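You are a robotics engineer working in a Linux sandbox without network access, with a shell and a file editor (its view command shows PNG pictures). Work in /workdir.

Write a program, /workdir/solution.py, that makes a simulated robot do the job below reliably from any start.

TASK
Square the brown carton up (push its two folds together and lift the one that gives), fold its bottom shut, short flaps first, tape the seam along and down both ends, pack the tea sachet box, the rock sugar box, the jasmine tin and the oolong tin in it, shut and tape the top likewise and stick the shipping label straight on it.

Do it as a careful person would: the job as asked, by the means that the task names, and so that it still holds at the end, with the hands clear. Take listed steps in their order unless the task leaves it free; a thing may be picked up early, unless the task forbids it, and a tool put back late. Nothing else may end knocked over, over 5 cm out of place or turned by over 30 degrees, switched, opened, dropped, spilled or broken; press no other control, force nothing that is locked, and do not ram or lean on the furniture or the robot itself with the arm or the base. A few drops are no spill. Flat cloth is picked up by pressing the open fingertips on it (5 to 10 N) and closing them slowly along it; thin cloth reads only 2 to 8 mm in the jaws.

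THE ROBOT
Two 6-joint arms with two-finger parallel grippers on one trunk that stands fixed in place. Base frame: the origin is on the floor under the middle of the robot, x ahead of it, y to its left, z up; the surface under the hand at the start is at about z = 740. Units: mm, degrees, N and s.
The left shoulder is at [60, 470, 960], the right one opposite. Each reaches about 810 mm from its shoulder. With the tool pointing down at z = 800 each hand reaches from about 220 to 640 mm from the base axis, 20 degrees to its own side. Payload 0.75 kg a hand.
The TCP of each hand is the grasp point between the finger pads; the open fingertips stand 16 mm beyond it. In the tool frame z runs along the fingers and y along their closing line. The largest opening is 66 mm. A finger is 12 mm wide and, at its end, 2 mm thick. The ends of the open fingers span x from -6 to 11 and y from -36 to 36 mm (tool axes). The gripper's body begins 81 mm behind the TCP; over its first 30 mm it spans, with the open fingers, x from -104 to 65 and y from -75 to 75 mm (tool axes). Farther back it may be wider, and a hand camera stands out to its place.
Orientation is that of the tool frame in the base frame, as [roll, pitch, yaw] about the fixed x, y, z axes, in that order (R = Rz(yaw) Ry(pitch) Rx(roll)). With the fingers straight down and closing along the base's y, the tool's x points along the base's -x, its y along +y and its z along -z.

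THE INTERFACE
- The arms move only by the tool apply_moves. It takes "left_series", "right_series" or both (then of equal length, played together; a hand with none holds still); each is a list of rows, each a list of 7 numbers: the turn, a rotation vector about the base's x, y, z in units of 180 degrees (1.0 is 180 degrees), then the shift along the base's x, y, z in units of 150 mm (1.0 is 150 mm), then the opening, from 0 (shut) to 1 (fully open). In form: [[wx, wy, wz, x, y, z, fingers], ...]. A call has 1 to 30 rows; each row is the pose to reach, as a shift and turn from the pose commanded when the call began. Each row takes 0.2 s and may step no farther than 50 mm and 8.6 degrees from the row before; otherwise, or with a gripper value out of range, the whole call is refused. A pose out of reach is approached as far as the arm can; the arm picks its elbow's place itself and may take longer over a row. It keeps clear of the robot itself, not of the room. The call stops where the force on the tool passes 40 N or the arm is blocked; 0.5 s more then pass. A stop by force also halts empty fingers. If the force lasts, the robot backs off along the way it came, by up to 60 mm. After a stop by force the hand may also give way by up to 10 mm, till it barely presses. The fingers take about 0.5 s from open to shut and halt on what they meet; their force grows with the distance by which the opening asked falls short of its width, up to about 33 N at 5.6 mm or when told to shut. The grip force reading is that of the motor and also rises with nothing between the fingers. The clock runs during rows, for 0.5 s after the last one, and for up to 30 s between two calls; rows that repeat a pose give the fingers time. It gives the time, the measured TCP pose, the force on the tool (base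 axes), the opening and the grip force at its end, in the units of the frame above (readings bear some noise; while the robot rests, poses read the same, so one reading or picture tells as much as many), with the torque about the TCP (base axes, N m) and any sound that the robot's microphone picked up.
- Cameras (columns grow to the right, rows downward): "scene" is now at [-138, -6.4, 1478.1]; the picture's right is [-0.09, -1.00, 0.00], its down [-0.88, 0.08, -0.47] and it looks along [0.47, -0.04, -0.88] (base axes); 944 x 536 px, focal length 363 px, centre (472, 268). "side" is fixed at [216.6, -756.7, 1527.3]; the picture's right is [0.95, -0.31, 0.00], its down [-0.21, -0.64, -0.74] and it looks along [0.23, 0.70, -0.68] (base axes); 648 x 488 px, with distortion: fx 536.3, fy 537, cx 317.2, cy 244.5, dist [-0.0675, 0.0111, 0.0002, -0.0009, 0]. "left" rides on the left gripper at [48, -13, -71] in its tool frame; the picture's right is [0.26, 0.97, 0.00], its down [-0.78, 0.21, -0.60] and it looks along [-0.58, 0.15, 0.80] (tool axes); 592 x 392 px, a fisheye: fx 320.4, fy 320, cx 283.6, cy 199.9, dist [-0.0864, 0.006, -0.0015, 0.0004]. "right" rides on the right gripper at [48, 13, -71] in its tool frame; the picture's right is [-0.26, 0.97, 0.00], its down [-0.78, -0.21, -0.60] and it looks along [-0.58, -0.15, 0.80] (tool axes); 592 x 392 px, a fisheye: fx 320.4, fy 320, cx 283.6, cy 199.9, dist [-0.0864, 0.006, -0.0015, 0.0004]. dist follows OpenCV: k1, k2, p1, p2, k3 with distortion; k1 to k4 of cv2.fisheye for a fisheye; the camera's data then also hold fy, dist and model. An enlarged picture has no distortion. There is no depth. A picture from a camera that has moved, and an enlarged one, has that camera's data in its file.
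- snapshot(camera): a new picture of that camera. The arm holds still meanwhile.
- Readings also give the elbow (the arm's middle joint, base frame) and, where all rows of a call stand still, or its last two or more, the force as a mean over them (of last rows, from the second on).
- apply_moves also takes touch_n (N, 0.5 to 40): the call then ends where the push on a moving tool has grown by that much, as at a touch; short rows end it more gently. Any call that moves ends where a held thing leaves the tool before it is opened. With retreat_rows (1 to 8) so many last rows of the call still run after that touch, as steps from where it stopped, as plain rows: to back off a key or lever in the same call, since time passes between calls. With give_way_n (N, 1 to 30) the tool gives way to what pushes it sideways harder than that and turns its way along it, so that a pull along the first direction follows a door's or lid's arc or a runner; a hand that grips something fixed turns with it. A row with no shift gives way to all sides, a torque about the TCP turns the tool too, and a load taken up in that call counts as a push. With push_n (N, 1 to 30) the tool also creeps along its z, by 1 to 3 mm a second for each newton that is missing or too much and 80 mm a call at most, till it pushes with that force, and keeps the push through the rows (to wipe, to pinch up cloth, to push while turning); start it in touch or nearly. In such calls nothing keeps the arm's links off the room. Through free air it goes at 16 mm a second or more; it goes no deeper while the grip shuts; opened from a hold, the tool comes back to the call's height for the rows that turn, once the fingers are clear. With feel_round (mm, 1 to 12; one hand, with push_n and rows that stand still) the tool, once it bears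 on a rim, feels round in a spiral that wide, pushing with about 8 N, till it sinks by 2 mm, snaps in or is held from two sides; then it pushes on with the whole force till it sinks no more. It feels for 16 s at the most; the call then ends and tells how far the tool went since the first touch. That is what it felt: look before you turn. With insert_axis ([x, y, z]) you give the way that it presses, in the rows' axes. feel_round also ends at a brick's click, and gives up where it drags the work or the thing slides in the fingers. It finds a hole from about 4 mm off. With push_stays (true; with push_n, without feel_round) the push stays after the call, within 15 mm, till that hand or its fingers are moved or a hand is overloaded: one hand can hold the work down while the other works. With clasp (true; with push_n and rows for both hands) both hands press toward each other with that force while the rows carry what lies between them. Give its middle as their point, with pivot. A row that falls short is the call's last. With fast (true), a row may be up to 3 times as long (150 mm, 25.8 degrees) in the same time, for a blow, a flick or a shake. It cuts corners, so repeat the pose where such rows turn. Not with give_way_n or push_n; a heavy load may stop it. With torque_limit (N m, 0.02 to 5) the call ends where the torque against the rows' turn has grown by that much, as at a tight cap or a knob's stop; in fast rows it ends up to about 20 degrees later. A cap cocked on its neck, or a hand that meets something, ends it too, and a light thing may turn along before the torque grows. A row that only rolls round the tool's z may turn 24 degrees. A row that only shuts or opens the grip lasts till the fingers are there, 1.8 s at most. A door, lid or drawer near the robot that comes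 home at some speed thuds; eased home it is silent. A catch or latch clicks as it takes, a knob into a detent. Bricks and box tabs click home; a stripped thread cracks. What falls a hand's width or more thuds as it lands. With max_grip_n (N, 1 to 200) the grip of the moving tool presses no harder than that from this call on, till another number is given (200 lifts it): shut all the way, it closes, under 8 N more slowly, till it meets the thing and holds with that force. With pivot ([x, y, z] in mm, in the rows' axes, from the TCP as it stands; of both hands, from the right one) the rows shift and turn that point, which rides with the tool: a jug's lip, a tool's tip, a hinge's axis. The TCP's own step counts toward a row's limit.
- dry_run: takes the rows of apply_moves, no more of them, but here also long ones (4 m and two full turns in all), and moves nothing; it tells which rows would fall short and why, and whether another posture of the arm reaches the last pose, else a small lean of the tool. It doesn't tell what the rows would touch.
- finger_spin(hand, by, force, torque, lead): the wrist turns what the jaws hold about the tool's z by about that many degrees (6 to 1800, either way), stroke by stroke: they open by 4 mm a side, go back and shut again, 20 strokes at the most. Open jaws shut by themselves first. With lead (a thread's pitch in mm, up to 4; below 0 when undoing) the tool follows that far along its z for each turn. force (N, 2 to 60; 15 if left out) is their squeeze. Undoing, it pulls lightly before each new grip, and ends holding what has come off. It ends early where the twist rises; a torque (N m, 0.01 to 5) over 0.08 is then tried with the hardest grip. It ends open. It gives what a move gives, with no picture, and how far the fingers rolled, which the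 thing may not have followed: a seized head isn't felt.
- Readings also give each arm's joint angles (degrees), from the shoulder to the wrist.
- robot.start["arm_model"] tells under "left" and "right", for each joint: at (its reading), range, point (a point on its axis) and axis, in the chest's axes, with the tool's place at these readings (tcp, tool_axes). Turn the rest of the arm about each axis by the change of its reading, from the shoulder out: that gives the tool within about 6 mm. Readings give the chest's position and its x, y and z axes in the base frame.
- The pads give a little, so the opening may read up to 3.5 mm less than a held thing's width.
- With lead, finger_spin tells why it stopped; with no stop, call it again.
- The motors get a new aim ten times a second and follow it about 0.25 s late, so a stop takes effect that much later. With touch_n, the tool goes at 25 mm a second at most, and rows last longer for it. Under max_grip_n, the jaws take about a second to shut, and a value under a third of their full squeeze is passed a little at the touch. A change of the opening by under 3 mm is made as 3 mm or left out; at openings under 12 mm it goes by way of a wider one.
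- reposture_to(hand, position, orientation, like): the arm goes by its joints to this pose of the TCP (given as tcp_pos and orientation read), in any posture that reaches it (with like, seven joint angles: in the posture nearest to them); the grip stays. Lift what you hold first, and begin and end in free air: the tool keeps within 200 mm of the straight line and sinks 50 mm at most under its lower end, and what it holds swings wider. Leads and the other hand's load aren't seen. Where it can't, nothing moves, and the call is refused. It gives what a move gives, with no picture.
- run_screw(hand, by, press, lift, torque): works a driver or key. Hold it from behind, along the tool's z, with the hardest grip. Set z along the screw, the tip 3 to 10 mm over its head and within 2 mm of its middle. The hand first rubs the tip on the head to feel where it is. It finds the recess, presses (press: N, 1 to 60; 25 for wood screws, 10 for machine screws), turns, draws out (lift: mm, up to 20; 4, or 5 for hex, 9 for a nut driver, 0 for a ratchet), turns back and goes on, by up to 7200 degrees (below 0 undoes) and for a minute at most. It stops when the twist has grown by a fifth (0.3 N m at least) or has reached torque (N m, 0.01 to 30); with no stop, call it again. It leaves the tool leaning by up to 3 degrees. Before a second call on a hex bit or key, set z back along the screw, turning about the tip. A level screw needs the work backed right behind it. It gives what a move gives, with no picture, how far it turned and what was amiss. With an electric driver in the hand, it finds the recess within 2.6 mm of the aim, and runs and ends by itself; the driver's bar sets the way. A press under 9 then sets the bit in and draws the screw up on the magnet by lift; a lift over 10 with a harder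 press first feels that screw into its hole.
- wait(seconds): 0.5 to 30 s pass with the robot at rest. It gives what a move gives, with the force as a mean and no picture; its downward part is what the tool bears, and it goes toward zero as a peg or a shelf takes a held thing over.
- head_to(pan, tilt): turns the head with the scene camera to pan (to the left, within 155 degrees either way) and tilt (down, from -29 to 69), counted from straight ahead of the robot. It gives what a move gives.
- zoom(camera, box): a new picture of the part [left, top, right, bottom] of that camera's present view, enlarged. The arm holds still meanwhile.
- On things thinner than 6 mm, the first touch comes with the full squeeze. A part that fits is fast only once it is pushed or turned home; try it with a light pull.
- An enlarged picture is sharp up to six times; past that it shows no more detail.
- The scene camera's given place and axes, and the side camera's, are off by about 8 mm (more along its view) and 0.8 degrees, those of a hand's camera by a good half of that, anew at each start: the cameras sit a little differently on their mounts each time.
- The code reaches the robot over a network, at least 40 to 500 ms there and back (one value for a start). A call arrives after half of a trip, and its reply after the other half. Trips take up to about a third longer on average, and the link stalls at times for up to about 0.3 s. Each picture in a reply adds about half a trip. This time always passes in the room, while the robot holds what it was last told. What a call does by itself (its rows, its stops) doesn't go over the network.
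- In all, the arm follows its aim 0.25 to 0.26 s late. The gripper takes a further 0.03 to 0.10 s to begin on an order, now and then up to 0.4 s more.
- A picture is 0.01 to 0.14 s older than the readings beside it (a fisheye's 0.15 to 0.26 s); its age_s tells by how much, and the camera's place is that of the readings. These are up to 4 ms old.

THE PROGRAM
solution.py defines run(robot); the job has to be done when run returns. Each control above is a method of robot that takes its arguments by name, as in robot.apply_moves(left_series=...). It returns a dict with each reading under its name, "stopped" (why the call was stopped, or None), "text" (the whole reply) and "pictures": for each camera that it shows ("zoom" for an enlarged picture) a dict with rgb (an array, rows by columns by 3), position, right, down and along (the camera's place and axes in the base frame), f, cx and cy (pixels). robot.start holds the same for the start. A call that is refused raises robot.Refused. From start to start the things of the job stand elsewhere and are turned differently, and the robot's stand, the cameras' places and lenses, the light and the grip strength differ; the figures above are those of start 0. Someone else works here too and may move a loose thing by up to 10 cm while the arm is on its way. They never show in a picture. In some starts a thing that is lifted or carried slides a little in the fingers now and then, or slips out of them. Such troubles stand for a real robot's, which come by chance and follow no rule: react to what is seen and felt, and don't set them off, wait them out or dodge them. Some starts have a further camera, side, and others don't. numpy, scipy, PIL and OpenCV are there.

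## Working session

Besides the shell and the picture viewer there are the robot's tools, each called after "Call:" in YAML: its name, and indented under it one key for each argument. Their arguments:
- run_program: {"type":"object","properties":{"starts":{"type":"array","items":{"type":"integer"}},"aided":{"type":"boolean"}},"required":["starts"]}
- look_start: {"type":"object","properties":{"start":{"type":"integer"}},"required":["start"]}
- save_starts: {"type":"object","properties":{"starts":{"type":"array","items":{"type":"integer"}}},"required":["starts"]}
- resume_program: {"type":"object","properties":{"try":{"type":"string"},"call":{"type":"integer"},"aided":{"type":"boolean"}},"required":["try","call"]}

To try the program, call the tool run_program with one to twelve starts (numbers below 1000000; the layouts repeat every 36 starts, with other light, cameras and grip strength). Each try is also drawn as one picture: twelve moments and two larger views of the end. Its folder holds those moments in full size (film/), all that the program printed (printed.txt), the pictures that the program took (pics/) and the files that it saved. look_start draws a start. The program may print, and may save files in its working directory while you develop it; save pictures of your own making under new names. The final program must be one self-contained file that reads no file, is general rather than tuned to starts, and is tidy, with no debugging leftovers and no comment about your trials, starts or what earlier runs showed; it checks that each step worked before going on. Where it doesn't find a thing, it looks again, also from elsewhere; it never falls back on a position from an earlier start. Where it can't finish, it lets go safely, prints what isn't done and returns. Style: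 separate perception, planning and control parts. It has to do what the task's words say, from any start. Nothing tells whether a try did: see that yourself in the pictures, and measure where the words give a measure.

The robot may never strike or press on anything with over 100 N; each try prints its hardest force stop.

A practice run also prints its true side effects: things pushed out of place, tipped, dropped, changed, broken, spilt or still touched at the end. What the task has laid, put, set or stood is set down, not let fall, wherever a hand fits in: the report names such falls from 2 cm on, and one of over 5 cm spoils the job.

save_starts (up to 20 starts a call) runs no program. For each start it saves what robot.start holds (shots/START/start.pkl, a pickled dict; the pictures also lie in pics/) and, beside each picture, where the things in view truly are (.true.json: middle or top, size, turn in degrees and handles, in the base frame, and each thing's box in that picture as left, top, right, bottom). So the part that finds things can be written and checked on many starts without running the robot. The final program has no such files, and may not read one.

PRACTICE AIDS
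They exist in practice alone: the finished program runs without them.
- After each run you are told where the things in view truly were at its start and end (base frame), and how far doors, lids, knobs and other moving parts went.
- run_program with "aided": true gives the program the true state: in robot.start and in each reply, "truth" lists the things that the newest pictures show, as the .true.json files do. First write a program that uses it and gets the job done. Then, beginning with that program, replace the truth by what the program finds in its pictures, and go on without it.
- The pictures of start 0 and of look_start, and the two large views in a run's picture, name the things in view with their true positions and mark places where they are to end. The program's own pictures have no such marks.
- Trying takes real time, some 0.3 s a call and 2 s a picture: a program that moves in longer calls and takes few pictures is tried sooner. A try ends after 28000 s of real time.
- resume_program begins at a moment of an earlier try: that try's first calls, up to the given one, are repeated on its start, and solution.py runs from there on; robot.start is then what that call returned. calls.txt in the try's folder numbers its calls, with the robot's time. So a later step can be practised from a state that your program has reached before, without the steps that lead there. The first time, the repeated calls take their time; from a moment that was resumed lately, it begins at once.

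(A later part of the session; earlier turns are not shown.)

```bash
cd /workdir; cat src/f_room.py | sed -n 60,154p; cat mock.py | head -150
```

```text
                if not free(q):
                    break
                a = q
            return a

        def joined(a, b):
            return np.allclose(advance(a, b), b)

        chance = np.random.default_rng(0)
        trees, aim = ([[start]], [[end]]), start
        for turn in range(400):
            reached = []
            for tree in trees:
                branch = min(tree, key=lambda path: np.abs(path[-1] - aim) @ JOINT_LEVERS)
                tip = advance(branch[-1], aim)
                reached.append(branch + [tip])
                if abs(tip[4]) > STRAIGHT_WRIST:
                    tree.append(reached[-1])
            if all(np.allclose(path[-1], aim) for path in reached):
                return shortened(reached[0][:-1] + reached[1][::-1], joined)
            aim = chance.dirichlet((1, 1, 0.6)) @ vec(start, end, PARKED)
            aim = np.clip(aim + chance.normal(size=6) * vec(8, 10, 10, 14, 14, 20) * (1 + turn / 60),
                          JOINT_LOW + 8, np.minimum(JOINT_HIGH - 8, vec(180, 180, 145, 180, 180, 180)))
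            aim[4] = np.copysign(max(abs(aim[4]), STRAIGHT_WRIST + 4), start[4] if start[4] * end[4] > 0 else aim[4])
        raise Unreachable(f'no free way for the {self.hand} arm')


def shortened(path, joined):
    short, index = [path[0]], 0
    while index < len(path) - 1:
        index = next(k for k in range(len(path) - 1, index, -1) if k == index + 1 or joined(path[index], path[k]))
        short.append(path[index])
    return short


def tracks(hand, goals):
    """The runs of postures in which the arm can follow these goals, each with the room that its joints keep."""
    first = goals[0]._replace(opening=goals[0].opening or 0)
    fine = [first] + cut({hand: first}, {hand: goals[1:]}, 20, 5)[hand]
    for q in postures(hand, first.p, first.R):
        run = []
        for goal in fine:
            q = next_posture(hand, goal.p, goal.R, q)
            if q is None:
                break
            run.append(q)
        else:
            run = np.array(run)
            room = min((run - JOINT_LOW).min(), (JOINT_HIGH - run).min(), np.abs(run[:, 4]).min() / 2,
                       (run[:, 2].min() - 24) / 2, 150 - run[:, 2].max())
            yield list(zip(run, fine)), room


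# Goals that one hand is to follow, the balls of its load, and the side to which its wrist must bend (0 for either).
Way = namedtuple('Way', 'hand goals load bend', defaults=(NO_BALLS, 0))


def each_hand(*pairs):
    return [Way(hand, [pair[hand] for pair in pairs]) for hand in HANDS]


def rate(way, blocks):
    """How well the arm can follow the way, from 0 (not at all) to 1, and the posture in which to begin."""
    space, best = Space(way.hand, blocks, load=way.load), (0, None)
    for run, room in tracks(way.hand, way.goals):
        if run[0][0][4] * way.bend >= 0 and room > 0:
            gap = min(space.clearance(q, goal.opening) for q, goal in run[::-2])
            score = min(room / 8, (gap + 4) / 16, 1)
            if score > best[0]:
                best = score, run[0][0]
    return best


def rate_all(ways, blocks, to_beat=0):
    """How well the worst of the ways can be followed."""
    worst = 1
    for way in ways:
        worst = min(worst, rate(way, blocks)[0])
        if worst <= to_beat:
            break
    return worst


def choose(options, ways_for, blocks, enough=0.99):
    """The first of the options whose ways are good enough, else the best one."""
    best, chosen = 0, None
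    for option in options:
        score = rate_all(ways_for(option), blocks, best)
        if score > best:
            best, chosen = score, option
        if best >= enough:
            break
    if not best:
        raise Unreachable('there is no room for the arms')
    return chosen
"""kinematic dry run of the job with perfect perception: python3 mock.py starts(comma/all) [-v]"""
import sys, glob, pickle, time, traceback, numpy as np
for f in sorted(glob.glob('/workdir/src/[a-y]_*.py')): exec(compile(open(f).read(), f, 'exec'))
np.set_printoptions(precision=0, suppress=True, linewidth=200)
V = '-v' in sys.argv; LAST = next((int(a[2:]) for a in sys.argv if a.startswith('-l')), 99)
EDGE = next((int(a[2:]) for a in sys.argv if a.startswith('-e')), 0)
def iv(v): return '(' + ','.join('%.0f' % x for x in v) + ')'
WORLDS = pickle.load(open('/workdir/tmp/worlds.pkl', 'rb'))
class Refused(Exception): pass
class Robot:
    Refused = Refused
    def __init__(s): s.start = pickle.load(open('/workdir/shots/0/start.pkl', 'rb')); s.rows = s.calls = 0
    def __getattr__(s, name):
        def f(**kw):
            s.calls += 1; n = max([len(v) for k, v in kw.items() if k.endswith('_series')] or [0]); assert n <= 30; s.rows += n
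            return {'stopped': None, 'text': 'heard: rip, snap'}
        return f
mv = Motion.move; JOB = None
def move(self, ways, step=28, turn=5.5, free=True, **k):
    plans = {h: self[h].plan(g) for h, g in self.cut(ways, step, turn).items()}
    for i in range(0, len(next(iter(plans.values()))), 3):
        B = {h: arm_balls(h, plans[h][i][1] if h in plans else self[h].q, plans[h][i][0].opening if h in plans else self[h].opening, JOB.loads.get(h, NO_BALLS)) for h in HANDS}
        gaps = {'arms': (np.linalg.norm(B[LEFT][:, None, :3] - B[RIGHT][:, :3], axis=2) - B[LEFT][:, 3:] - B[RIGHT][:, 3]).min()}
        A = np.vstack([B[h] for h in plans])
        for n, parts in (('stand', STAND), ('leaf', JOB.world.parts(LEAFLET)), ('feeder', JOB.world.parts(FEEDER))): gaps[n] = min((p.distance(A[:, :3]) - A[:, 3]).min() for p in parts)
        for n, g in gaps.items():
            if g < 0 and g < JOB.tight.get((JOB.now, n), 0) and (JOB.now, n) != ('label', 'feeder'): JOB.tight[JOB.now, n] = g
    mv(self, ways, step, turn, False, **k)
    for h in ways:
        A = self[h]; A.p, A.R, A.q = A.goal.p, A.goal.R, A.plan_q; A.opening = A.goal.opening or 22
Motion.move = move
Motion.feel = lambda *a, **k: True
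tape_shown = lambda *a: JOB.now == 'tape'
LAID = [0]
find_label = lambda p, g, loose: (LAID.__setitem__(0, 1) or g) if loose > 1 else g if LAID[0] else None
Sight.shot = Sight.picture = lambda *a: None
class Mock(Job):
    def survey(s):
        w = WORLDS[s.s]; s.park()
        s.world = World({LEAFLET: Block(*w['leaf']) if w['leaf'] else Block(vec(770, 40, 843), frame(vec(-cos(30), 0, sin(30)), Z), vec(145, 250, 60)), GUN: lying(*w['gun'], 769), FEEDER: lying(*w['feeder']), CARTON: Tube(*w['tube'], FLAT),
                         **{n: resting(GOODS[n], np.eye(3), *v) for n, v in w['goods'].items()}}, w['table'] + np.float32([EDGE, 0]))
    def note(s, *a, **k): return True
    def close_pictures(s, *a): return [None]
    def wide_pictures(s): return []
    def inspect(s, *g, **k):
        if V and g: print('      carton', iv(g[0]))
        return Job.inspect(s, *g[:1], **k)
    def check_width(s, *a, **k): pass
    def check_contents(s): pass
    def span(s, tube): return 362
    def close_on_folds(s, tube, height): s.motion.together(beside_folds(tube, 10, 15)); s.motion.together(beside_folds(tube, 0, 3)); return tube.folds()
    def best_place(s, carton, spots, wishes):
        place, wish = Job.best_place(s, carton, spots, wishes); r = rate_all(wish(place), s.world.blocks(CARTON, *s.packed))
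        s.notes += ' %s%s%s%s' % (s.now[:6], iv(place[:3]), list(wishes).index(wish) or '', '' if r > .8 else '!%.1f' % r); return place, wish
    def start_tape(s, box, slant): s.notes += ' S%d' % slant; return Job.start_tape(s, box, slant)
    def lead_box(s, p): s.notes += ' lead'; return Job.lead_box(s, p)
    def slide_box(s, p): s.notes += ' slide'; return Job.slide_box(s, p)
    def gauge_gun(s): return s.held[RIGHT][1]
    def __getattr__(s, n): raise AttributeError(n)
    def put_down(s, hand, goal):
        n = s.held[hand][0]; Job.put_down(s, hand, goal)
        if V: print('      put', hand, n, iv(s.world[n].p))
for n in dir(Job):
    if n.startswith('verify_'): setattr(Mock, n, lambda *a, **k: None)
for s in range(36) if sys.argv[1] == 'all' else range(sys.argv[1] == 'odd', 36, 2) if sys.argv[1] in ('odd', 'even') else map(int, sys.argv[1].split(',')):
    r = Robot(); JOB = job = Mock(r); job.s = s; job.tight = {}; job.notes = ''; job.world[FEEDER] = lying(900, 0, 0); t0 = time.time(); res = 'ok'; LAID[0] = 0
    for name, step in job.steps()[:LAST + 1]:
        job.now = step.__name__; t1 = time.time()
        try: step()
        except Trouble as e:
            tb = [f for f in traceback.extract_tb(e.__traceback__) if 'i_job' in f.filename]
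            res = 'FAIL %s: %s @ %s' % (job.now, e, ' '.join('%s:%d' % (f.name, f.lineno) for f in tb)); break
        if V: print('  ', job.now, 'rows', r.rows, 'cpu %.1f' % (time.time() - t1))
    print(s, res, 'calls', r.calls, 'rows', r.rows, 'cpu %.0f' % (time.time() - t0), ' '.join('%s/%s:%.0f' % (*k, g) for k, g in job.tight.items()), job.notes, flush=True)
```

```bash
cd /workdir; diff src_ctx14/e_seek.py src/e_seek.py; cat runs/099_start3/sq.txt | head -150; grep -n "" runs/099_start3/log.txt | sed -n 1,200p | cut -c1-220 | grep -vE "see (tea|rock|jas|ool|tape|label)" | tail -60
```

```text
118,119c118
<             angles = np.arange(-2, 2.01, 7 / loose[side]) * loose[side] + guess.flaps[side]
<             options = [box._replace(**{box._fields[3 + side]: angle}) for angle in angles if -100 < angle < 125]
---
>             options = [box._replace(**{box._fields[3 + side]: angle}) for angle in range(-77, 120, 7)]
121c120
<                       - ((option.flaps[side] - guess.flaps[side]) / loose[side]) ** 2)
---
>                       - min(((option.flaps[side] - guess.flaps[side]) / loose[side]) ** 2, 7))
[149] close ff0 R19.2/17.6 L14.9 gap391.9 miss1.0 FR(-1,2) FL(1,2)
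[150] close ff0 R17.7/17.6 L11.8 gap390.1 miss1.4 FR(-1,2) FL(1,2)
[151] close ff0 R17.7/17.6 L10.3 gap389.9 miss1.3 FR(-0,2) FL(1,1)
[152] close ff0 R17.6/17.6 L6.9 gap389.9 miss1.3 FR(-0,2) FL(1,1)
[153] close ff0 R17.6/17.6 L5.6 gap390.0 miss1.2 FR(-2,1) FL(2,5)
[154] close ff0 R13.1/14.6 L5.6 gap389.9 miss1.0 FR(-2,2) FL(1,7)
[155] close ff0 R10.5/11.6 L5.6 gap389.3 miss0.6 FR(-2,2) FL(1,7)
[156] close ff0 R7.5/8.6 L5.6 gap389.1 miss0.4 FR(-1,2) FL(2,10)
[157] close ff0 R5.6/5.6 L5.5 gap388.9 miss-0.0 FR(-8,11) FL(2,5)
[158] close ff0 R5.6/2.6 L5.4 gap388.4 miss-0.6 FR(-20,27) FL(1,6)
[159] close ff0 R13.8/16.6 L5.6 gap388.1 miss-0.1 FR(1,-3) FL(1,8)
[160] close ff0 R11.2/12.1 L5.3 gap387.5 miss-0.3 FR(-3,1) FL(1,9)
[161] close ff0 R10.7/12.1 L5.3 gap385.7 miss1.4 FR(-2,1) FL(1,10)
[162] close ff0 R12.0/12.1 L5.2 gap381.7 miss0.8 FR(-3,2) FL(0,9)
[163] close ff0 R12.4/12.1 L5.2 gap377.3 miss-0.1 FR(-1,2) FL(2,10)
[164] close ff0 R11.2/12.1 L5.2 gap374.7 miss0.8 FR(-3,1) FL(1,10)
[165] close ff0 R11.8/12.1 L5.2 gap370.2 miss-0.2 FR(-3,1) FL(0,10)
[166] close ff0 R11.9/12.1 L5.2 gap366.7 miss-0.2 FR(-3,0) FL(1,10)
[167] close ff0 R12.6/12.1 L5.2 gap364.2 miss0.9 FR(-3,0) FL(2,10)
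[168] close ff0 R11.3/12.1 L5.2 gap362.1 miss2.2 FR(-7,2) FL(2,10)
[169] close ff0 R10.3/12.1 L5.2 gap361.8 miss5.3 FR(-13,4) FL(2,11)
[170] push_ ff8 R12.4/12.1 L5.1 gap361.5 miss-0.4 FR(-11,-4) FL(12,10)
[171] push_ ff16 R13.3/12.1 L5.3 gap361.6 miss-0.7 FR(-19,-4) FL(19,10)
[172] push_ ff24 R14.7/12.1 L5.4 gap361.3 miss-1.9 FR(-27,-2) FL(26,8)
[173] push_ ff26 R15.2/12.1 L5.3 gap361.6 miss-2.0 FR(-34,-3) FL(30,10)
[233] close ff0 R18.8/17.6 L16.6 gap389.9 miss0.3 FR(-1,0) FL(1,2)
[234] close ff0 R17.7/17.6 L10.3 gap390.7 miss0.4 FR(0,2) FL(0,1)
[235] close ff0 R17.5/17.6 L6.9 gap390.3 miss0.6 FR(-1,2) FL(0,2)
[236] close ff0 R17.4/17.6 L5.4 gap388.9 miss0.7 FR(0,2) FL(-1,1)
[237] close ff0 R17.3/17.6 L5.4 gap389.1 miss0.9 FR(0,1) FL(1,8)
[238] close ff0 R17.4/17.6 L5.3 gap389.2 miss1.0 FR(-1,2) FL(3,11)
[239] close ff0 R13.4/14.6 L5.3 gap389.6 miss1.4 FR(-2,1) FL(5,14)
[240] close ff0 R10.2/11.6 L5.3 gap389.6 miss1.4 FR(-1,2) FL(5,16)
[241] close ff0 R6.1/8.6 L5.3 gap390.4 miss2.1 FR(-2,2) FL(4,16)
[242] close ff0 R5.6/5.6 L5.2 gap389.8 miss1.5 FR(-15,18) FL(3,12)
[272] close ff0 R17.6/17.6 L15.3 gap390.9 miss0.7 FR(-2,1) FL(2,2)
[273] close ff0 R17.2/17.6 L12.7 gap390.1 miss-0.1 FR(0,2) FL(1,2)
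[274] close ff0 R17.1/17.6 L9.8 gap389.7 miss0.0 FR(-1,1) FL(0,1)
[275] close ff0 R17.0/17.6 L8.2 gap389.2 miss0.1 FR(1,1) FL(1,1)
[276] close ff0 R16.9/17.6 L5.5 gap389.2 miss0.1 FR(-1,1) FL(1,6)
[277] close ff0 R16.8/17.6 L5.5 gap389.2 miss0.2 FR(-0,2) FL(3,8)
[278] close ff0 R14.1/14.6 L5.5 gap388.9 miss-0.1 FR(-3,2) FL(3,10)
[279] close ff0 R11.1/11.6 L5.5 gap388.9 miss-0.2 FR(-1,1) FL(4,11)
[280] close ff0 R7.8/8.6 L5.5 gap389.0 miss-0.1 FR(-2,3) FL(4,11)
[281] close ff0 R5.7/5.6 L5.5 gap388.5 miss-0.6 FR(-6,7) FL(4,10)
[282] close ff0 R5.4/2.6 L5.3 gap388.4 miss-0.9 FR(-22,28) FL(2,7)
[283] close ff0 R14.0/16.4 L6.2 gap389.3 miss0.3 FR(-1,-2) FL(1,0)
[284] close ff0 R11.1/11.9 L6.4 gap389.2 miss0.2 FR(-3,1) FL(1,-0)
[285] close ff0 R10.9/11.9 L6.6 gap386.8 miss1.3 FR(-2,2) FL(1,0)
[286] close ff0 R12.0/11.9 L6.8 gap382.2 miss0.1 FR(-4,2) FL(0,-0)
[287] close ff0 R11.6/11.9 L6.9 gap378.9 miss0.4 FR(-3,1) FL(1,-0)
[288] close ff0 R12.2/11.9 L7.1 gap374.9 miss-0.1 FR(-3,1) FL(0,1)
[289] close ff0 R11.4/11.9 L7.2 gap371.5 miss-0.1 FR(-3,1) FL(0,1)
[290] close ff0 R12.2/11.9 L7.3 gap368.2 miss0.2 FR(-2,1) FL(-1,0)
[291] close ff0 R11.6/11.9 L7.3 gap365.4 miss0.9 FR(-3,1) FL(1,0)
[292] close ff0 R11.3/11.9 L7.2 gap363.4 miss1.3 FR(-5,1) FL(2,0)
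[293] close ff0 R11.3/11.9 L7.3 gap362.9 miss2.7 FR(-5,1) FL(3,0)
[294] close ff0 R11.3/11.9 L7.1 gap362.6 miss3.9 FR(-7,1) FL(4,-0)
[295] close ff0 R10.4/11.9 L7.1 gap362.1 miss4.7 FR(-9,0) FL(4,-1)
[296] push_ ff8 R13.9/11.9 L5.4 gap361.8 miss-2.8 FR(-8,-3) FL(6,4)
[297] push_ ff16 R16.7/11.9 L5.4 gap361.4 miss-4.3 FR(-15,-2) FL(15,1)
[298] push_ ff24 R18.3/11.9 L5.1 gap361.3 miss-5.2 FR(-25,-2) FL(21,0)
[299] push_ ff29 R21.9/11.9 L5.3 gap360.6 miss-10.4 FR(-28,-0) FL(28,-2)
[300] push_ ff29 R77.0/53.3 L5.8 gap345.4 miss-31.7 FR(-17,-5) FL(23,-2)
[328] close ff0 R19.9/17.6 L16.5 gap389.8 miss-0.1 FR(-3,2) FL(0,1)
[329] close ff0 R19.0/17.6 L10.5 gap388.8 miss-0.3 FR(-2,3) FL(1,2)
[330] close ff0 R19.0/17.6 L9.3 gap388.1 miss-0.5 FR(-3,2) FL(-0,2)
[331] close ff0 R19.1/17.6 L6.8 gap387.7 miss-0.8 FR(-2,1) FL(2,2)
[332] close ff0 R19.1/17.6 L5.7 gap387.7 miss-1.0 FR(-3,2) FL(2,6)
[333] close ff0 R19.1/17.6 L5.7 gap387.6 miss-1.2 FR(-2,1) FL(3,11)
[334] close ff0 R13.8/14.6 L5.7 gap387.2 miss-1.6 FR(1,1) FL(4,11)
[335] close ff0 R10.3/11.6 L5.7 gap388.4 miss-0.4 FR(0,2) FL(4,12)
[336] close ff0 R6.2/8.6 L5.4 gap389.1 miss0.3 FR(0,1) FL(4,13)
[337] close ff0 R5.7/5.6 L5.3 gap389.3 miss0.4 FR(-13,17) FL(3,11)
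1:  [83] see carton (386,24,-18,1) 0.77/3410 n3 err(-2,-1) y-0.7 
2:== 0 look the table over done, ck 83, t 0 cpu 38
3:== 1 clear the goods out of the way done, ck 130, t 0 cpu 8
4:  [135] see carton (386,24,-18,1) 0.78/1740 n1 err(1,-1) y-0.6 
5:  [135] place (375,0,-20) wish 0/1 rate 0.47 footing 77 cpu 4
6:  [148] see carton (386,23,-18,1) 0.75/2700 n3 err(1,-0) y-0.5 
7:   !! [174] STOP stopped in row 5 (right hand): the force on the tool passed its limit at 40 N (the readings are from after the
8:  [174] TROUBLE stopped in row 5 (right hand): the force on the tool passed its limit at 40 N (the readings are from @ persist:2126 square_up:2246 push_folds:2288
9:  [174]  | l p(432,143,744) miss(0,0,0) r0 F(-1,3,4) w6.9 | r p(315,-210,773) miss(0,0,0) r0 F(-1,-4,2) w6.6
10:  [188] see carton (393,37,-18,1) 0.78/1795 n1 err(1,-1) y-0.7 
11:  [188] place (375,0,-20) wish 0/1 rate 0.47 footing 77 cpu 4
12:  [199] see carton (393,37,-18,1) 0.81/3190 n3 err(1,-0) y-0.6 
13:  [219] see carton (376,3,-20,1) 0.82/1795 n1 err(1,0) y-1.0 
14:  [232] see carton (376,3,-20,1) 0.77/2780 n3 err(1,1) y-0.9 
15:   !! [243] STOP stopped in row 1 (right hand): the force on the tool passed its limit at 45 N (the readings are from after the
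16:  [243] TROUBLE stopped in row 1 (right hand): the force on the tool passed its limit at 45 N (the readings are from @ persist:2126 square_up:2246 push_folds:2275 close_on_folds:2259
17:  [243]  | l p(418,119,743) miss(0,0,0) r0 F(-3,2,5) w6.6 | r p(280,-257,744) miss(0,0,0) r0 F(-3,-1,9) w6.9
18:  [258] see carton (376,3,-20,1) 0.80/1750 n1 err(1,0) y-1.0 
19:  [258] place (375,0,-20) wish 0/1 rate 0.47 footing 77 cpu 4
20:  [271] see carton (376,3,-20,1) 0.76/2830 n3 err(1,1) y-0.9 
21:  [300] push h6.5 OK
22:  [314] see carton (387,23,-21,1) 0.68/1515 n1 err(1,-1) y-0.3 
23:  [314] place (375,0,-20) wish 0/1 rate 0.47 footing 77 cpu 4
24:  [327] see carton (388,23,-20,1) 0.65/2280 n3 err(0,-0) y-0.4 
25:   !! [338] STOP stopped in row 1 (right hand): the force on the tool passed its limit at 43 N (the readings are from after the
26:  [338] TROUBLE stopped in row 1 (right hand): the force on the tool passed its limit at 43 N (the readings are from @ persist:2126 square_up:2246 push_folds:2275 close_on_folds:2259
27:  [338]  | l p(433,138,744) miss(0,0,0) r0 F(-2,2,3) w7.9 | r p(292,-236,744) miss(0,0,0) r0 F(-3,-2,9) w5.3
28:GAVE UP square the carton up stopped in row 1 (right hand): the force on the tool passed its limit at 43 N (the readings are from after the stop); the commanded pose is now the measured one
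```

```bash
cd /workdir; cat src/z_dev.py
```

```text
# ---------------------------------------------------------------- dev harness
import sys, pickle, glob, json, os, time, traceback
np.set_printoptions(precision=1, suppress=True, linewidth=200)
def iv(v): return '(' + ','.join('%.0f' % x for x in v) + ')'
class Spy:
    """wraps the robot: counts calls, keeps the truth"""
    def __init__(s, robot, n=0):
        s.r = robot; s.start = robot.start; s.Refused = robot.Refused; s.n = n; s.last = robot.start; s.truth = {}; s.fresh = set(); s.tf = (0, np.zeros(3)); s.note(robot.start)
    def note(s, r):
        if 'truth' in r:
            s.fresh = {t['name'] for t in r['truth']}; s.truth.update({t['name']: t for t in r['truth']})
    def __getattr__(s, name):
        def f(**kw):
            try: r = getattr(s.r, name)(**kw)
            except s.Refused as e: print('   !! [%d] REFUSED %s %s' % (s.n, name, str(e)[:200])); raise
            s.n += 1; s.last = r; s.note(r)
            for l in r.get('text', '').split('\n'):
                if l.strip() and not 'joints allow' in l and not l.startswith(('heard: rip' * ('roll' not in VERB) or 'time_s', 'time_s', 'left_', 'right_', 'chest', 'head pan', 'stopped in', 'truth', 'stops so far')) and name in ('apply_moves', 'wait'): print('   !! [%d]' % s.n, l[:200]) if l != 'heard: rip' else print('~', end='')
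            if r.get('stopped'): print('   !! [%d] STOP' % s.n, str(r['stopped'])[:110])
            return r
        return f
SPY = JOB = None
def angs():
    return ' '.join(sorted(''.join(w[0] for w in n.split()[2:]).upper() + ':%.0f' % t['now'] for n, t in SPY.truth.items() if 'now' in t and n in SPY.fresh and 'carton' in n))
def tf(p): return rot(Z, SPY.tf[0]) @ vec(*p) + SPY.tf[1]
TRUE = {GUN: 'red tape gun', FEEDER: 'shipping label', CARTON: 'brown carton'}
def versus(name, thing):
    t = SPY.truth.get(TRUE.get(name, name))
    if not t or TRUE.get(name, name) not in SPY.fresh: return angs() if name == CARTON else ''
    c, yaw = tf(t['centre']), t['yaw'] + SPY.tf[0]
    if isinstance(thing, Box):
        l = np.linalg.solve(np.column_stack([thing.along, thing.across, Z]), c - thing.at()); return 'err%s y%.1f %s' % (iv((l[0], l[1] - 76.75 * np.sign(l[1]))), wrap(yaw - thing.yaw, 180), angs())
    if isinstance(thing, Tube): return 'err%s y%.1f %s' % (iv(c[:2] - thing[:2]), wrap(yaw + 90 - thing.yaw), angs()[:14] if not is_flat(thing) else '')
    return 'err%s y%.0f t%d' % (iv((c - thing.p)[:2 if name == FEEDER else 3]), 0 if 'tin' in name else wrap(yaw - heading(thing.R[:, 0]), 90), t['tilt'])
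def short(thing): return iv(thing) if isinstance(thing, (Box, Tube)) else iv(thing.p) + ('TIP' if abs(thing.R[2, 2]) < .9 else '')
LASTFIT = [None]
_sound = sound
def sound(found, length):
    LASTFIT[0] = found; return _sound(found, length)
def fitq(): f = LASTFIT[0]; return '%.2f/%d' % (f.share, f.length) if f else '-'
VERB = set()
def wrapm(cls, name, after):
    old = getattr(cls, name)
    def new(self, *a, **k):
        r = old(self, *a, **k); after(self, r, *a, **k); return r
    new.__name__ = name; setattr(cls, name, new)
def _note(self, r, name, pictures, *a):
    v = versus(name, self.world[name]) if r else ''
    big = r and name != CARTON and v and max(abs(float(x)) for x in v[4:v.index(')')].split(',')) > 4
    if not r or big or name == CARTON or 'see' in VERB: print('  [%d] see %s %s %s n%d %s' % (SPY.n, name[:9], short(self.world[name]) if r else 'NONE', fitq(), len(pictures), v))
wrapm(Crew, 'note', _note)
def rep(m, tag='', hands=HANDS):
    if tag in ('roll', 'swing_gun'):
        k = m[RIGHT]; b = JOB.world[CARTON]; A = np.array([b.along, b.across, Z])
        return print('  [%d] %s at%s miss%s ff%.0f F%s w%.1f %s' % (SPY.n, tag[:4], iv(b._replace(skew=0).local(k.at(k.goal.point))), iv(A @ k.miss(k.goal.point)), np.linalg.norm(k.goal.force), iv(A @ k.force), k.opening, roller_truth()))
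    print('  [%d] %s' % (SPY.n, tag) + ''.join(' | %s p%s miss%s r%.0f F%s w%.1f' % (h[0], iv(k.at(TIP)), iv(k.miss(k.goal.point)), np.linalg.norm(turn_of(k.goal.R @ k.R.T)), iv(k.force), k.opening) for h in hands for k in [m[h]]))
def _move(self, r, ways, *a, **k):
    f = sys._getframe(2); names = []
    while f: names.append(f.f_code.co_name); f = f.f_back
    mine = [n for n in names if hasattr(Job, n)]
    if mine and mine[0] in VERB: rep(self, mine[0], list(ways))
    if mine and mine[0] in ('push_folds', 'close_on_folds'):
        L, R = self[LEFT], self[RIGHT]; e = JOB.world[CARTON].left
        print('[%d] %s ff%.0f R%.1f/%.1f L%.1f gap%.1f miss%.1f FR%s FL%s' % (SPY.n, mine[0][:5], np.linalg.norm(R.goal.force), R.at(TOE)[2] - TABLE, R.at(TOE)[2] + R.miss(TOE)[2] - TABLE, L.at(TOE)[2] - TABLE, (L.at(TOE) - R.at(TOE)) @ e, R.miss(TOE) @ e,
              iv((R.force @ e, R.force[2])), iv((L.force @ e, L.force[2]))), file=open('sq.txt', 'a'))
    if mine and mine[0] in ('roll', 'swing_gun') and 'roll' not in VERB:
        o = sys.stdout; sys.stdout = open('roll.txt', 'a'); print(' '.join(self.sounds[-2:]), len(self.sounds), end=''); rep(self, mine[0]); sys.stdout.close(); sys.stdout = o
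    elif mine and mine[0] not in ('push_folds', 'close_on_folds'):
        o = sys.stdout; sys.stdout = open('moves.txt', 'a'); rep(self, '<'.join(mine[:2]), list(ways)); sys.stdout.close(); sys.stdout = o
wrapm(Motion, 'move', _move)
def true_gun():
    k = JOB.motion[RIGHT]; t = SPY.truth.get('red tape gun')
    if not t or 'red tape gun' not in SPY.fresh or RIGHT not in JOB.held: return None
    c = tf(t['centre']); d = unit(tf(t['handles'][0]) - c); R0 = k.R @ JOB.held[RIGHT][1].R
    def res(v):
        R = turned_by(v) @ R0; x = R[:, 0]
        return np.r_[(R @ unit(vec(-93.5, -17.8, 0)) - d) * 57 / 0.5, (np.degrees(np.arccos(R[2, 2])) - t['tilt']) / 0.35, wrap(heading(x) - t['yaw'] - SPY.tf[0]) * np.hypot(x[0], x[1]) / 0.35, v / 8]
    return Pose(c, turned_by(optimize.least_squares(res, np.zeros(3)).x) @ R0)
def true_box():
    b = JOB.world[CARTON]; t = SPY.truth['brown carton']; w = [v['now'] for n, v in SPY.truth.items() if n.endswith(('left wall', 'right wall')) and n in SPY.fresh]
    yaw = b.yaw + wrap(t['yaw'] + SPY.tf[0] - b.yaw, 180); b = b._replace(yaw=yaw, skew=w[0] - 90 if w else b.skew); c = tf(t['centre'])
    c = c - b.across * 76.75 * np.sign((c - b.at()) @ b.across); return b._replace(x=c[0], y=c[1])
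def roller_truth():
    g = true_gun()
    if g is None: return ''
    b = true_box(); l = np.linalg.solve(np.column_stack([b.along, b.across, Z]), g.at(*GUN_ROLLER) - b.at()); a = -g.R[:, 2]
    return 'TRUE %s g%.0f ax %.0f,%.0f' % (iv(l), atan2(-g.R[2, 0], -g.R[:, 0] @ b.along) % 360, wrap(heading(a) - heading(b.across)), np.degrees(np.arcsin(a[2])))
def _gauge(self, held):
    k = self.motion[RIGHT]; g = true_gun(); o = ''
    if g: o = 'true roller err%s turn%s' % (iv(k.R.T @ (g.at(*GUN_ROLLER) - k.at(held.at(*GUN_ROLLER)))), iv(k.R.T @ turn_of(g.R @ (k.R @ held.R).T)))
    print('  [%d] gauge p%s turn%s %s %s' % (SPY.n, iv(held.p - GUN_HELD.p), iv(turn_of(held.R @ GUN_HELD.R.T)), fitq(), o))
wrapm(Job, 'gauge_gun', _gauge)
_tape_shown = tape_shown
def tape_shown(picture, box, end):
    r = _tape_shown(picture, box, end); a = np.arange(-62, 63, 2)
    st = [(end * 113.5, up) for up in range(-90, 0, 2)] if end else [(x, 0) for x in range(-110, 111, 2)]
    v, = picture.sample(vec(*[[box.at(s, y, u) for y in a] for s, u in st]), 'tape'); t = v > np.median(v[:, np.abs(a) > 36], axis=1, keepdims=True) + 0.07; ok = t.sum(1) > 14
    print('  [%d] tape end %d: %s length %d, across %s' % (SPY.n, end, r, 2 * ok.sum(), iv([a[row].mean() for row in t[ok][::max(ok.sum() // 3, 1)]]))); savepic('tape%d_%d' % (SPY.n, end), picture.view); return r
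_find_label = find_label
def find_label(pictures, guess, loose):
    r = _find_label(pictures, guess, loose); t = SPY.truth.get('shipping label'); b = JOB.world[CARTON]; savepic('label%d' % SPY.n, pictures[-1].view)
    print('  [%d] label %s %s | true %s' % (SPY.n, r and '%s y%.1f t%.0f' % (iv(b.local(r.p)), wrap(heading(r.R[:, 1]) - 90 - b.yaw), np.degrees(np.arccos(r.R[2, 2]))), fitq(), t and '%s y%.1f t%d' % (iv(b.local(tf(t['centre']))), wrap(t['yaw'] + SPY.tf[0] - b.yaw, 90), t['tilt']))); return r
def _survey(self, r):
    P = [(vec(*(t[:2] if n == CARTON else t.p[:2])), vec(*SPY.truth[TRUE.get(n, n)]['centre'][:2])) for n, t in self.world.items() if TRUE.get(n, n) in SPY.truth and n != LEAFLET]
    if len(P) > 3:
        A, B = map(np.array, zip(*P)); a, b = A - A.mean(0), B - B.mean(0); th = atan2(np.sum(b[:, 0] * a[:, 1] - b[:, 1] * a[:, 0]), np.sum(a * b))
        SPY.tf = th, flat(A.mean(0) - rot(Z, th)[:2, :2] @ B.mean(0))
    c = self.sight.calibration; c.shots, c.marks, c.pairs = [], [], []
wrapm(Crew, 'survey', _survey)
_withdraw = Job.withdraw
def withdraw(self):
    e = sys.exc_info()[1]
    if e: print('  [%d] TROUBLE %s @ %s' % (SPY.n, str(e)[:100], ' '.join('%s:%d' % (f.name, f.lineno) for f in traceback.extract_tb(e.__traceback__) if hasattr(Job, f.name)))); rep(self.motion)
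    if e and 'do not give' not in str(e):
        try: savepic('trouble%d' % SPY.n, self.sight.enlarged(vec(380, -40, 800), 330).view)
        except Exception as x: print('no pic', x)
    _withdraw(self)
Job.withdraw = withdraw
def savepic(name, v): cv2.imwrite(name + '.png', v.rgb[..., ::-1])
class _Pk(pickle.Pickler):
    def persistent_id(s, o):
        if isinstance(o, Spy): return ('spy',)
        if isinstance(o, type) and globals().get(o.__name__) is o and o.__module__ == __name__: return ('cls', o.__name__)
    def reducer_override(s, o):
        c = type(o)
        if globals().get(c.__name__) is c and c.__module__ == __name__ and not isinstance(o, Spy):
            if isinstance(o, tuple): return c, tuple(o)
            if isinstance(o, dict): return c, (dict(o), o.table)
            return object.__new__, (c,), o.__dict__
        return NotImplemented
class _Up(pickle.Unpickler):
    def persistent_load(s, i): return SPY if i[0] == 'spy' else globals()[i[1]]
def keep(index):
    JOB.roller = None
    _Pk(open('ck%d.pkl' % SPY.n, 'wb')).dump((JOB, index, SPY.truth, SPY.tf))
def begin(robot, src=None):
    global SPY, JOB
    sys.stdout = open('log.txt', 'w', buffering=1); SPY = Spy(robot, src[1] if src else 0); index = 0
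    if src:
        fs = glob.glob('/workdir/runs/%03d_%s/ck%d.pkl' % (src[0], src[2] if len(src) > 2 else '*', src[1]))
        JOB, index, truth, SPY.tf = _Up(open(fs[0], 'rb')).load(); truth.update(SPY.truth); SPY.truth = truth
        c = JOB.world.get(CARTON)
        if isinstance(c, Box) and c.skew > 100: JOB.world[CARTON] = c._replace(skew=0, rim=c.skew)
    else: JOB = Job(SPY)
    return index
def play(robot, src=None, last=99, verb='', tries=4):
    VERB.update(verb.split()); first = begin(robot, src)
    for index, (name, step) in list(enumerate(JOB.steps()))[first:last + 1]:
        t0 = time.process_time()
        try: JOB.persist(step, tries)
        except Trouble as e: print('GAVE UP', name, e); return False
        except Exception: traceback.print_exc(file=sys.stdout); return False
        keep(index + 1); print('== %d %s done, ck %d, t %.0f cpu %.0f' % (index, name, SPY.n, SPY.last.get('time_s', 0), time.process_time() - t0))
    return True
def sidepic(p, r=90, name=None):
    global SIDECAM
    if 'SIDECAM' not in globals(): SIDECAM = SPY.snapshot(camera='side')['pictures']['side']
    c = SIDECAM; d = p - vec(*c['position']); z = d @ vec(*c['along']); u, v = c['cx'] + c['f'] * (d @ vec(*c['right'])) / z, c['cy'] + c['f'] * (d @ vec(*c['down'])) / z; k = c['f'] * r / z
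    rgb = SPY.zoom(camera='side', box=[u - k * 1.2, v - k, u + k * 1.2, v + k])['pictures']['zoom']['rgb']; cv2.imwrite((name or 'side%d' % SPY.n) + '.png', np.asarray(rgb)[..., ::-1])

def _pf(self, r, tube, height): print('  [%d] push h%.1f %s' % (SPY.n, height, 'OK' if r else 'slipped'))
wrapm(Job, 'push_folds', _pf)
_best = Job.best_place
def best_place(self, carton, spots, wishes):
    t0 = time.process_time(); place, wish = _best(self, carton, spots, wishes)
    print('  [%d] place %s wish %d/%d rate %.2f footing %.0f cpu %.0f' % (SPY.n, iv(place[:3]), list(wishes).index(wish), len(wishes), rate_all(wish(place), self.world.blocks(CARTON, *self.packed)), self.world.footing(place), time.process_time() - t0)); return place, wish
Job.best_place = best_place
_st = Job.start_tape
def start_tape(self, box, slant): print('  [%d] slant %d' % (SPY.n, slant)); return _st(self, box, slant)
Job.start_tape = start_tape
def _cc(self, r): savepic('packed%d' % SPY.n, self.close_pictures(CARTON)[0].view)
wrapm(Job, 'check_contents', _cc)
```

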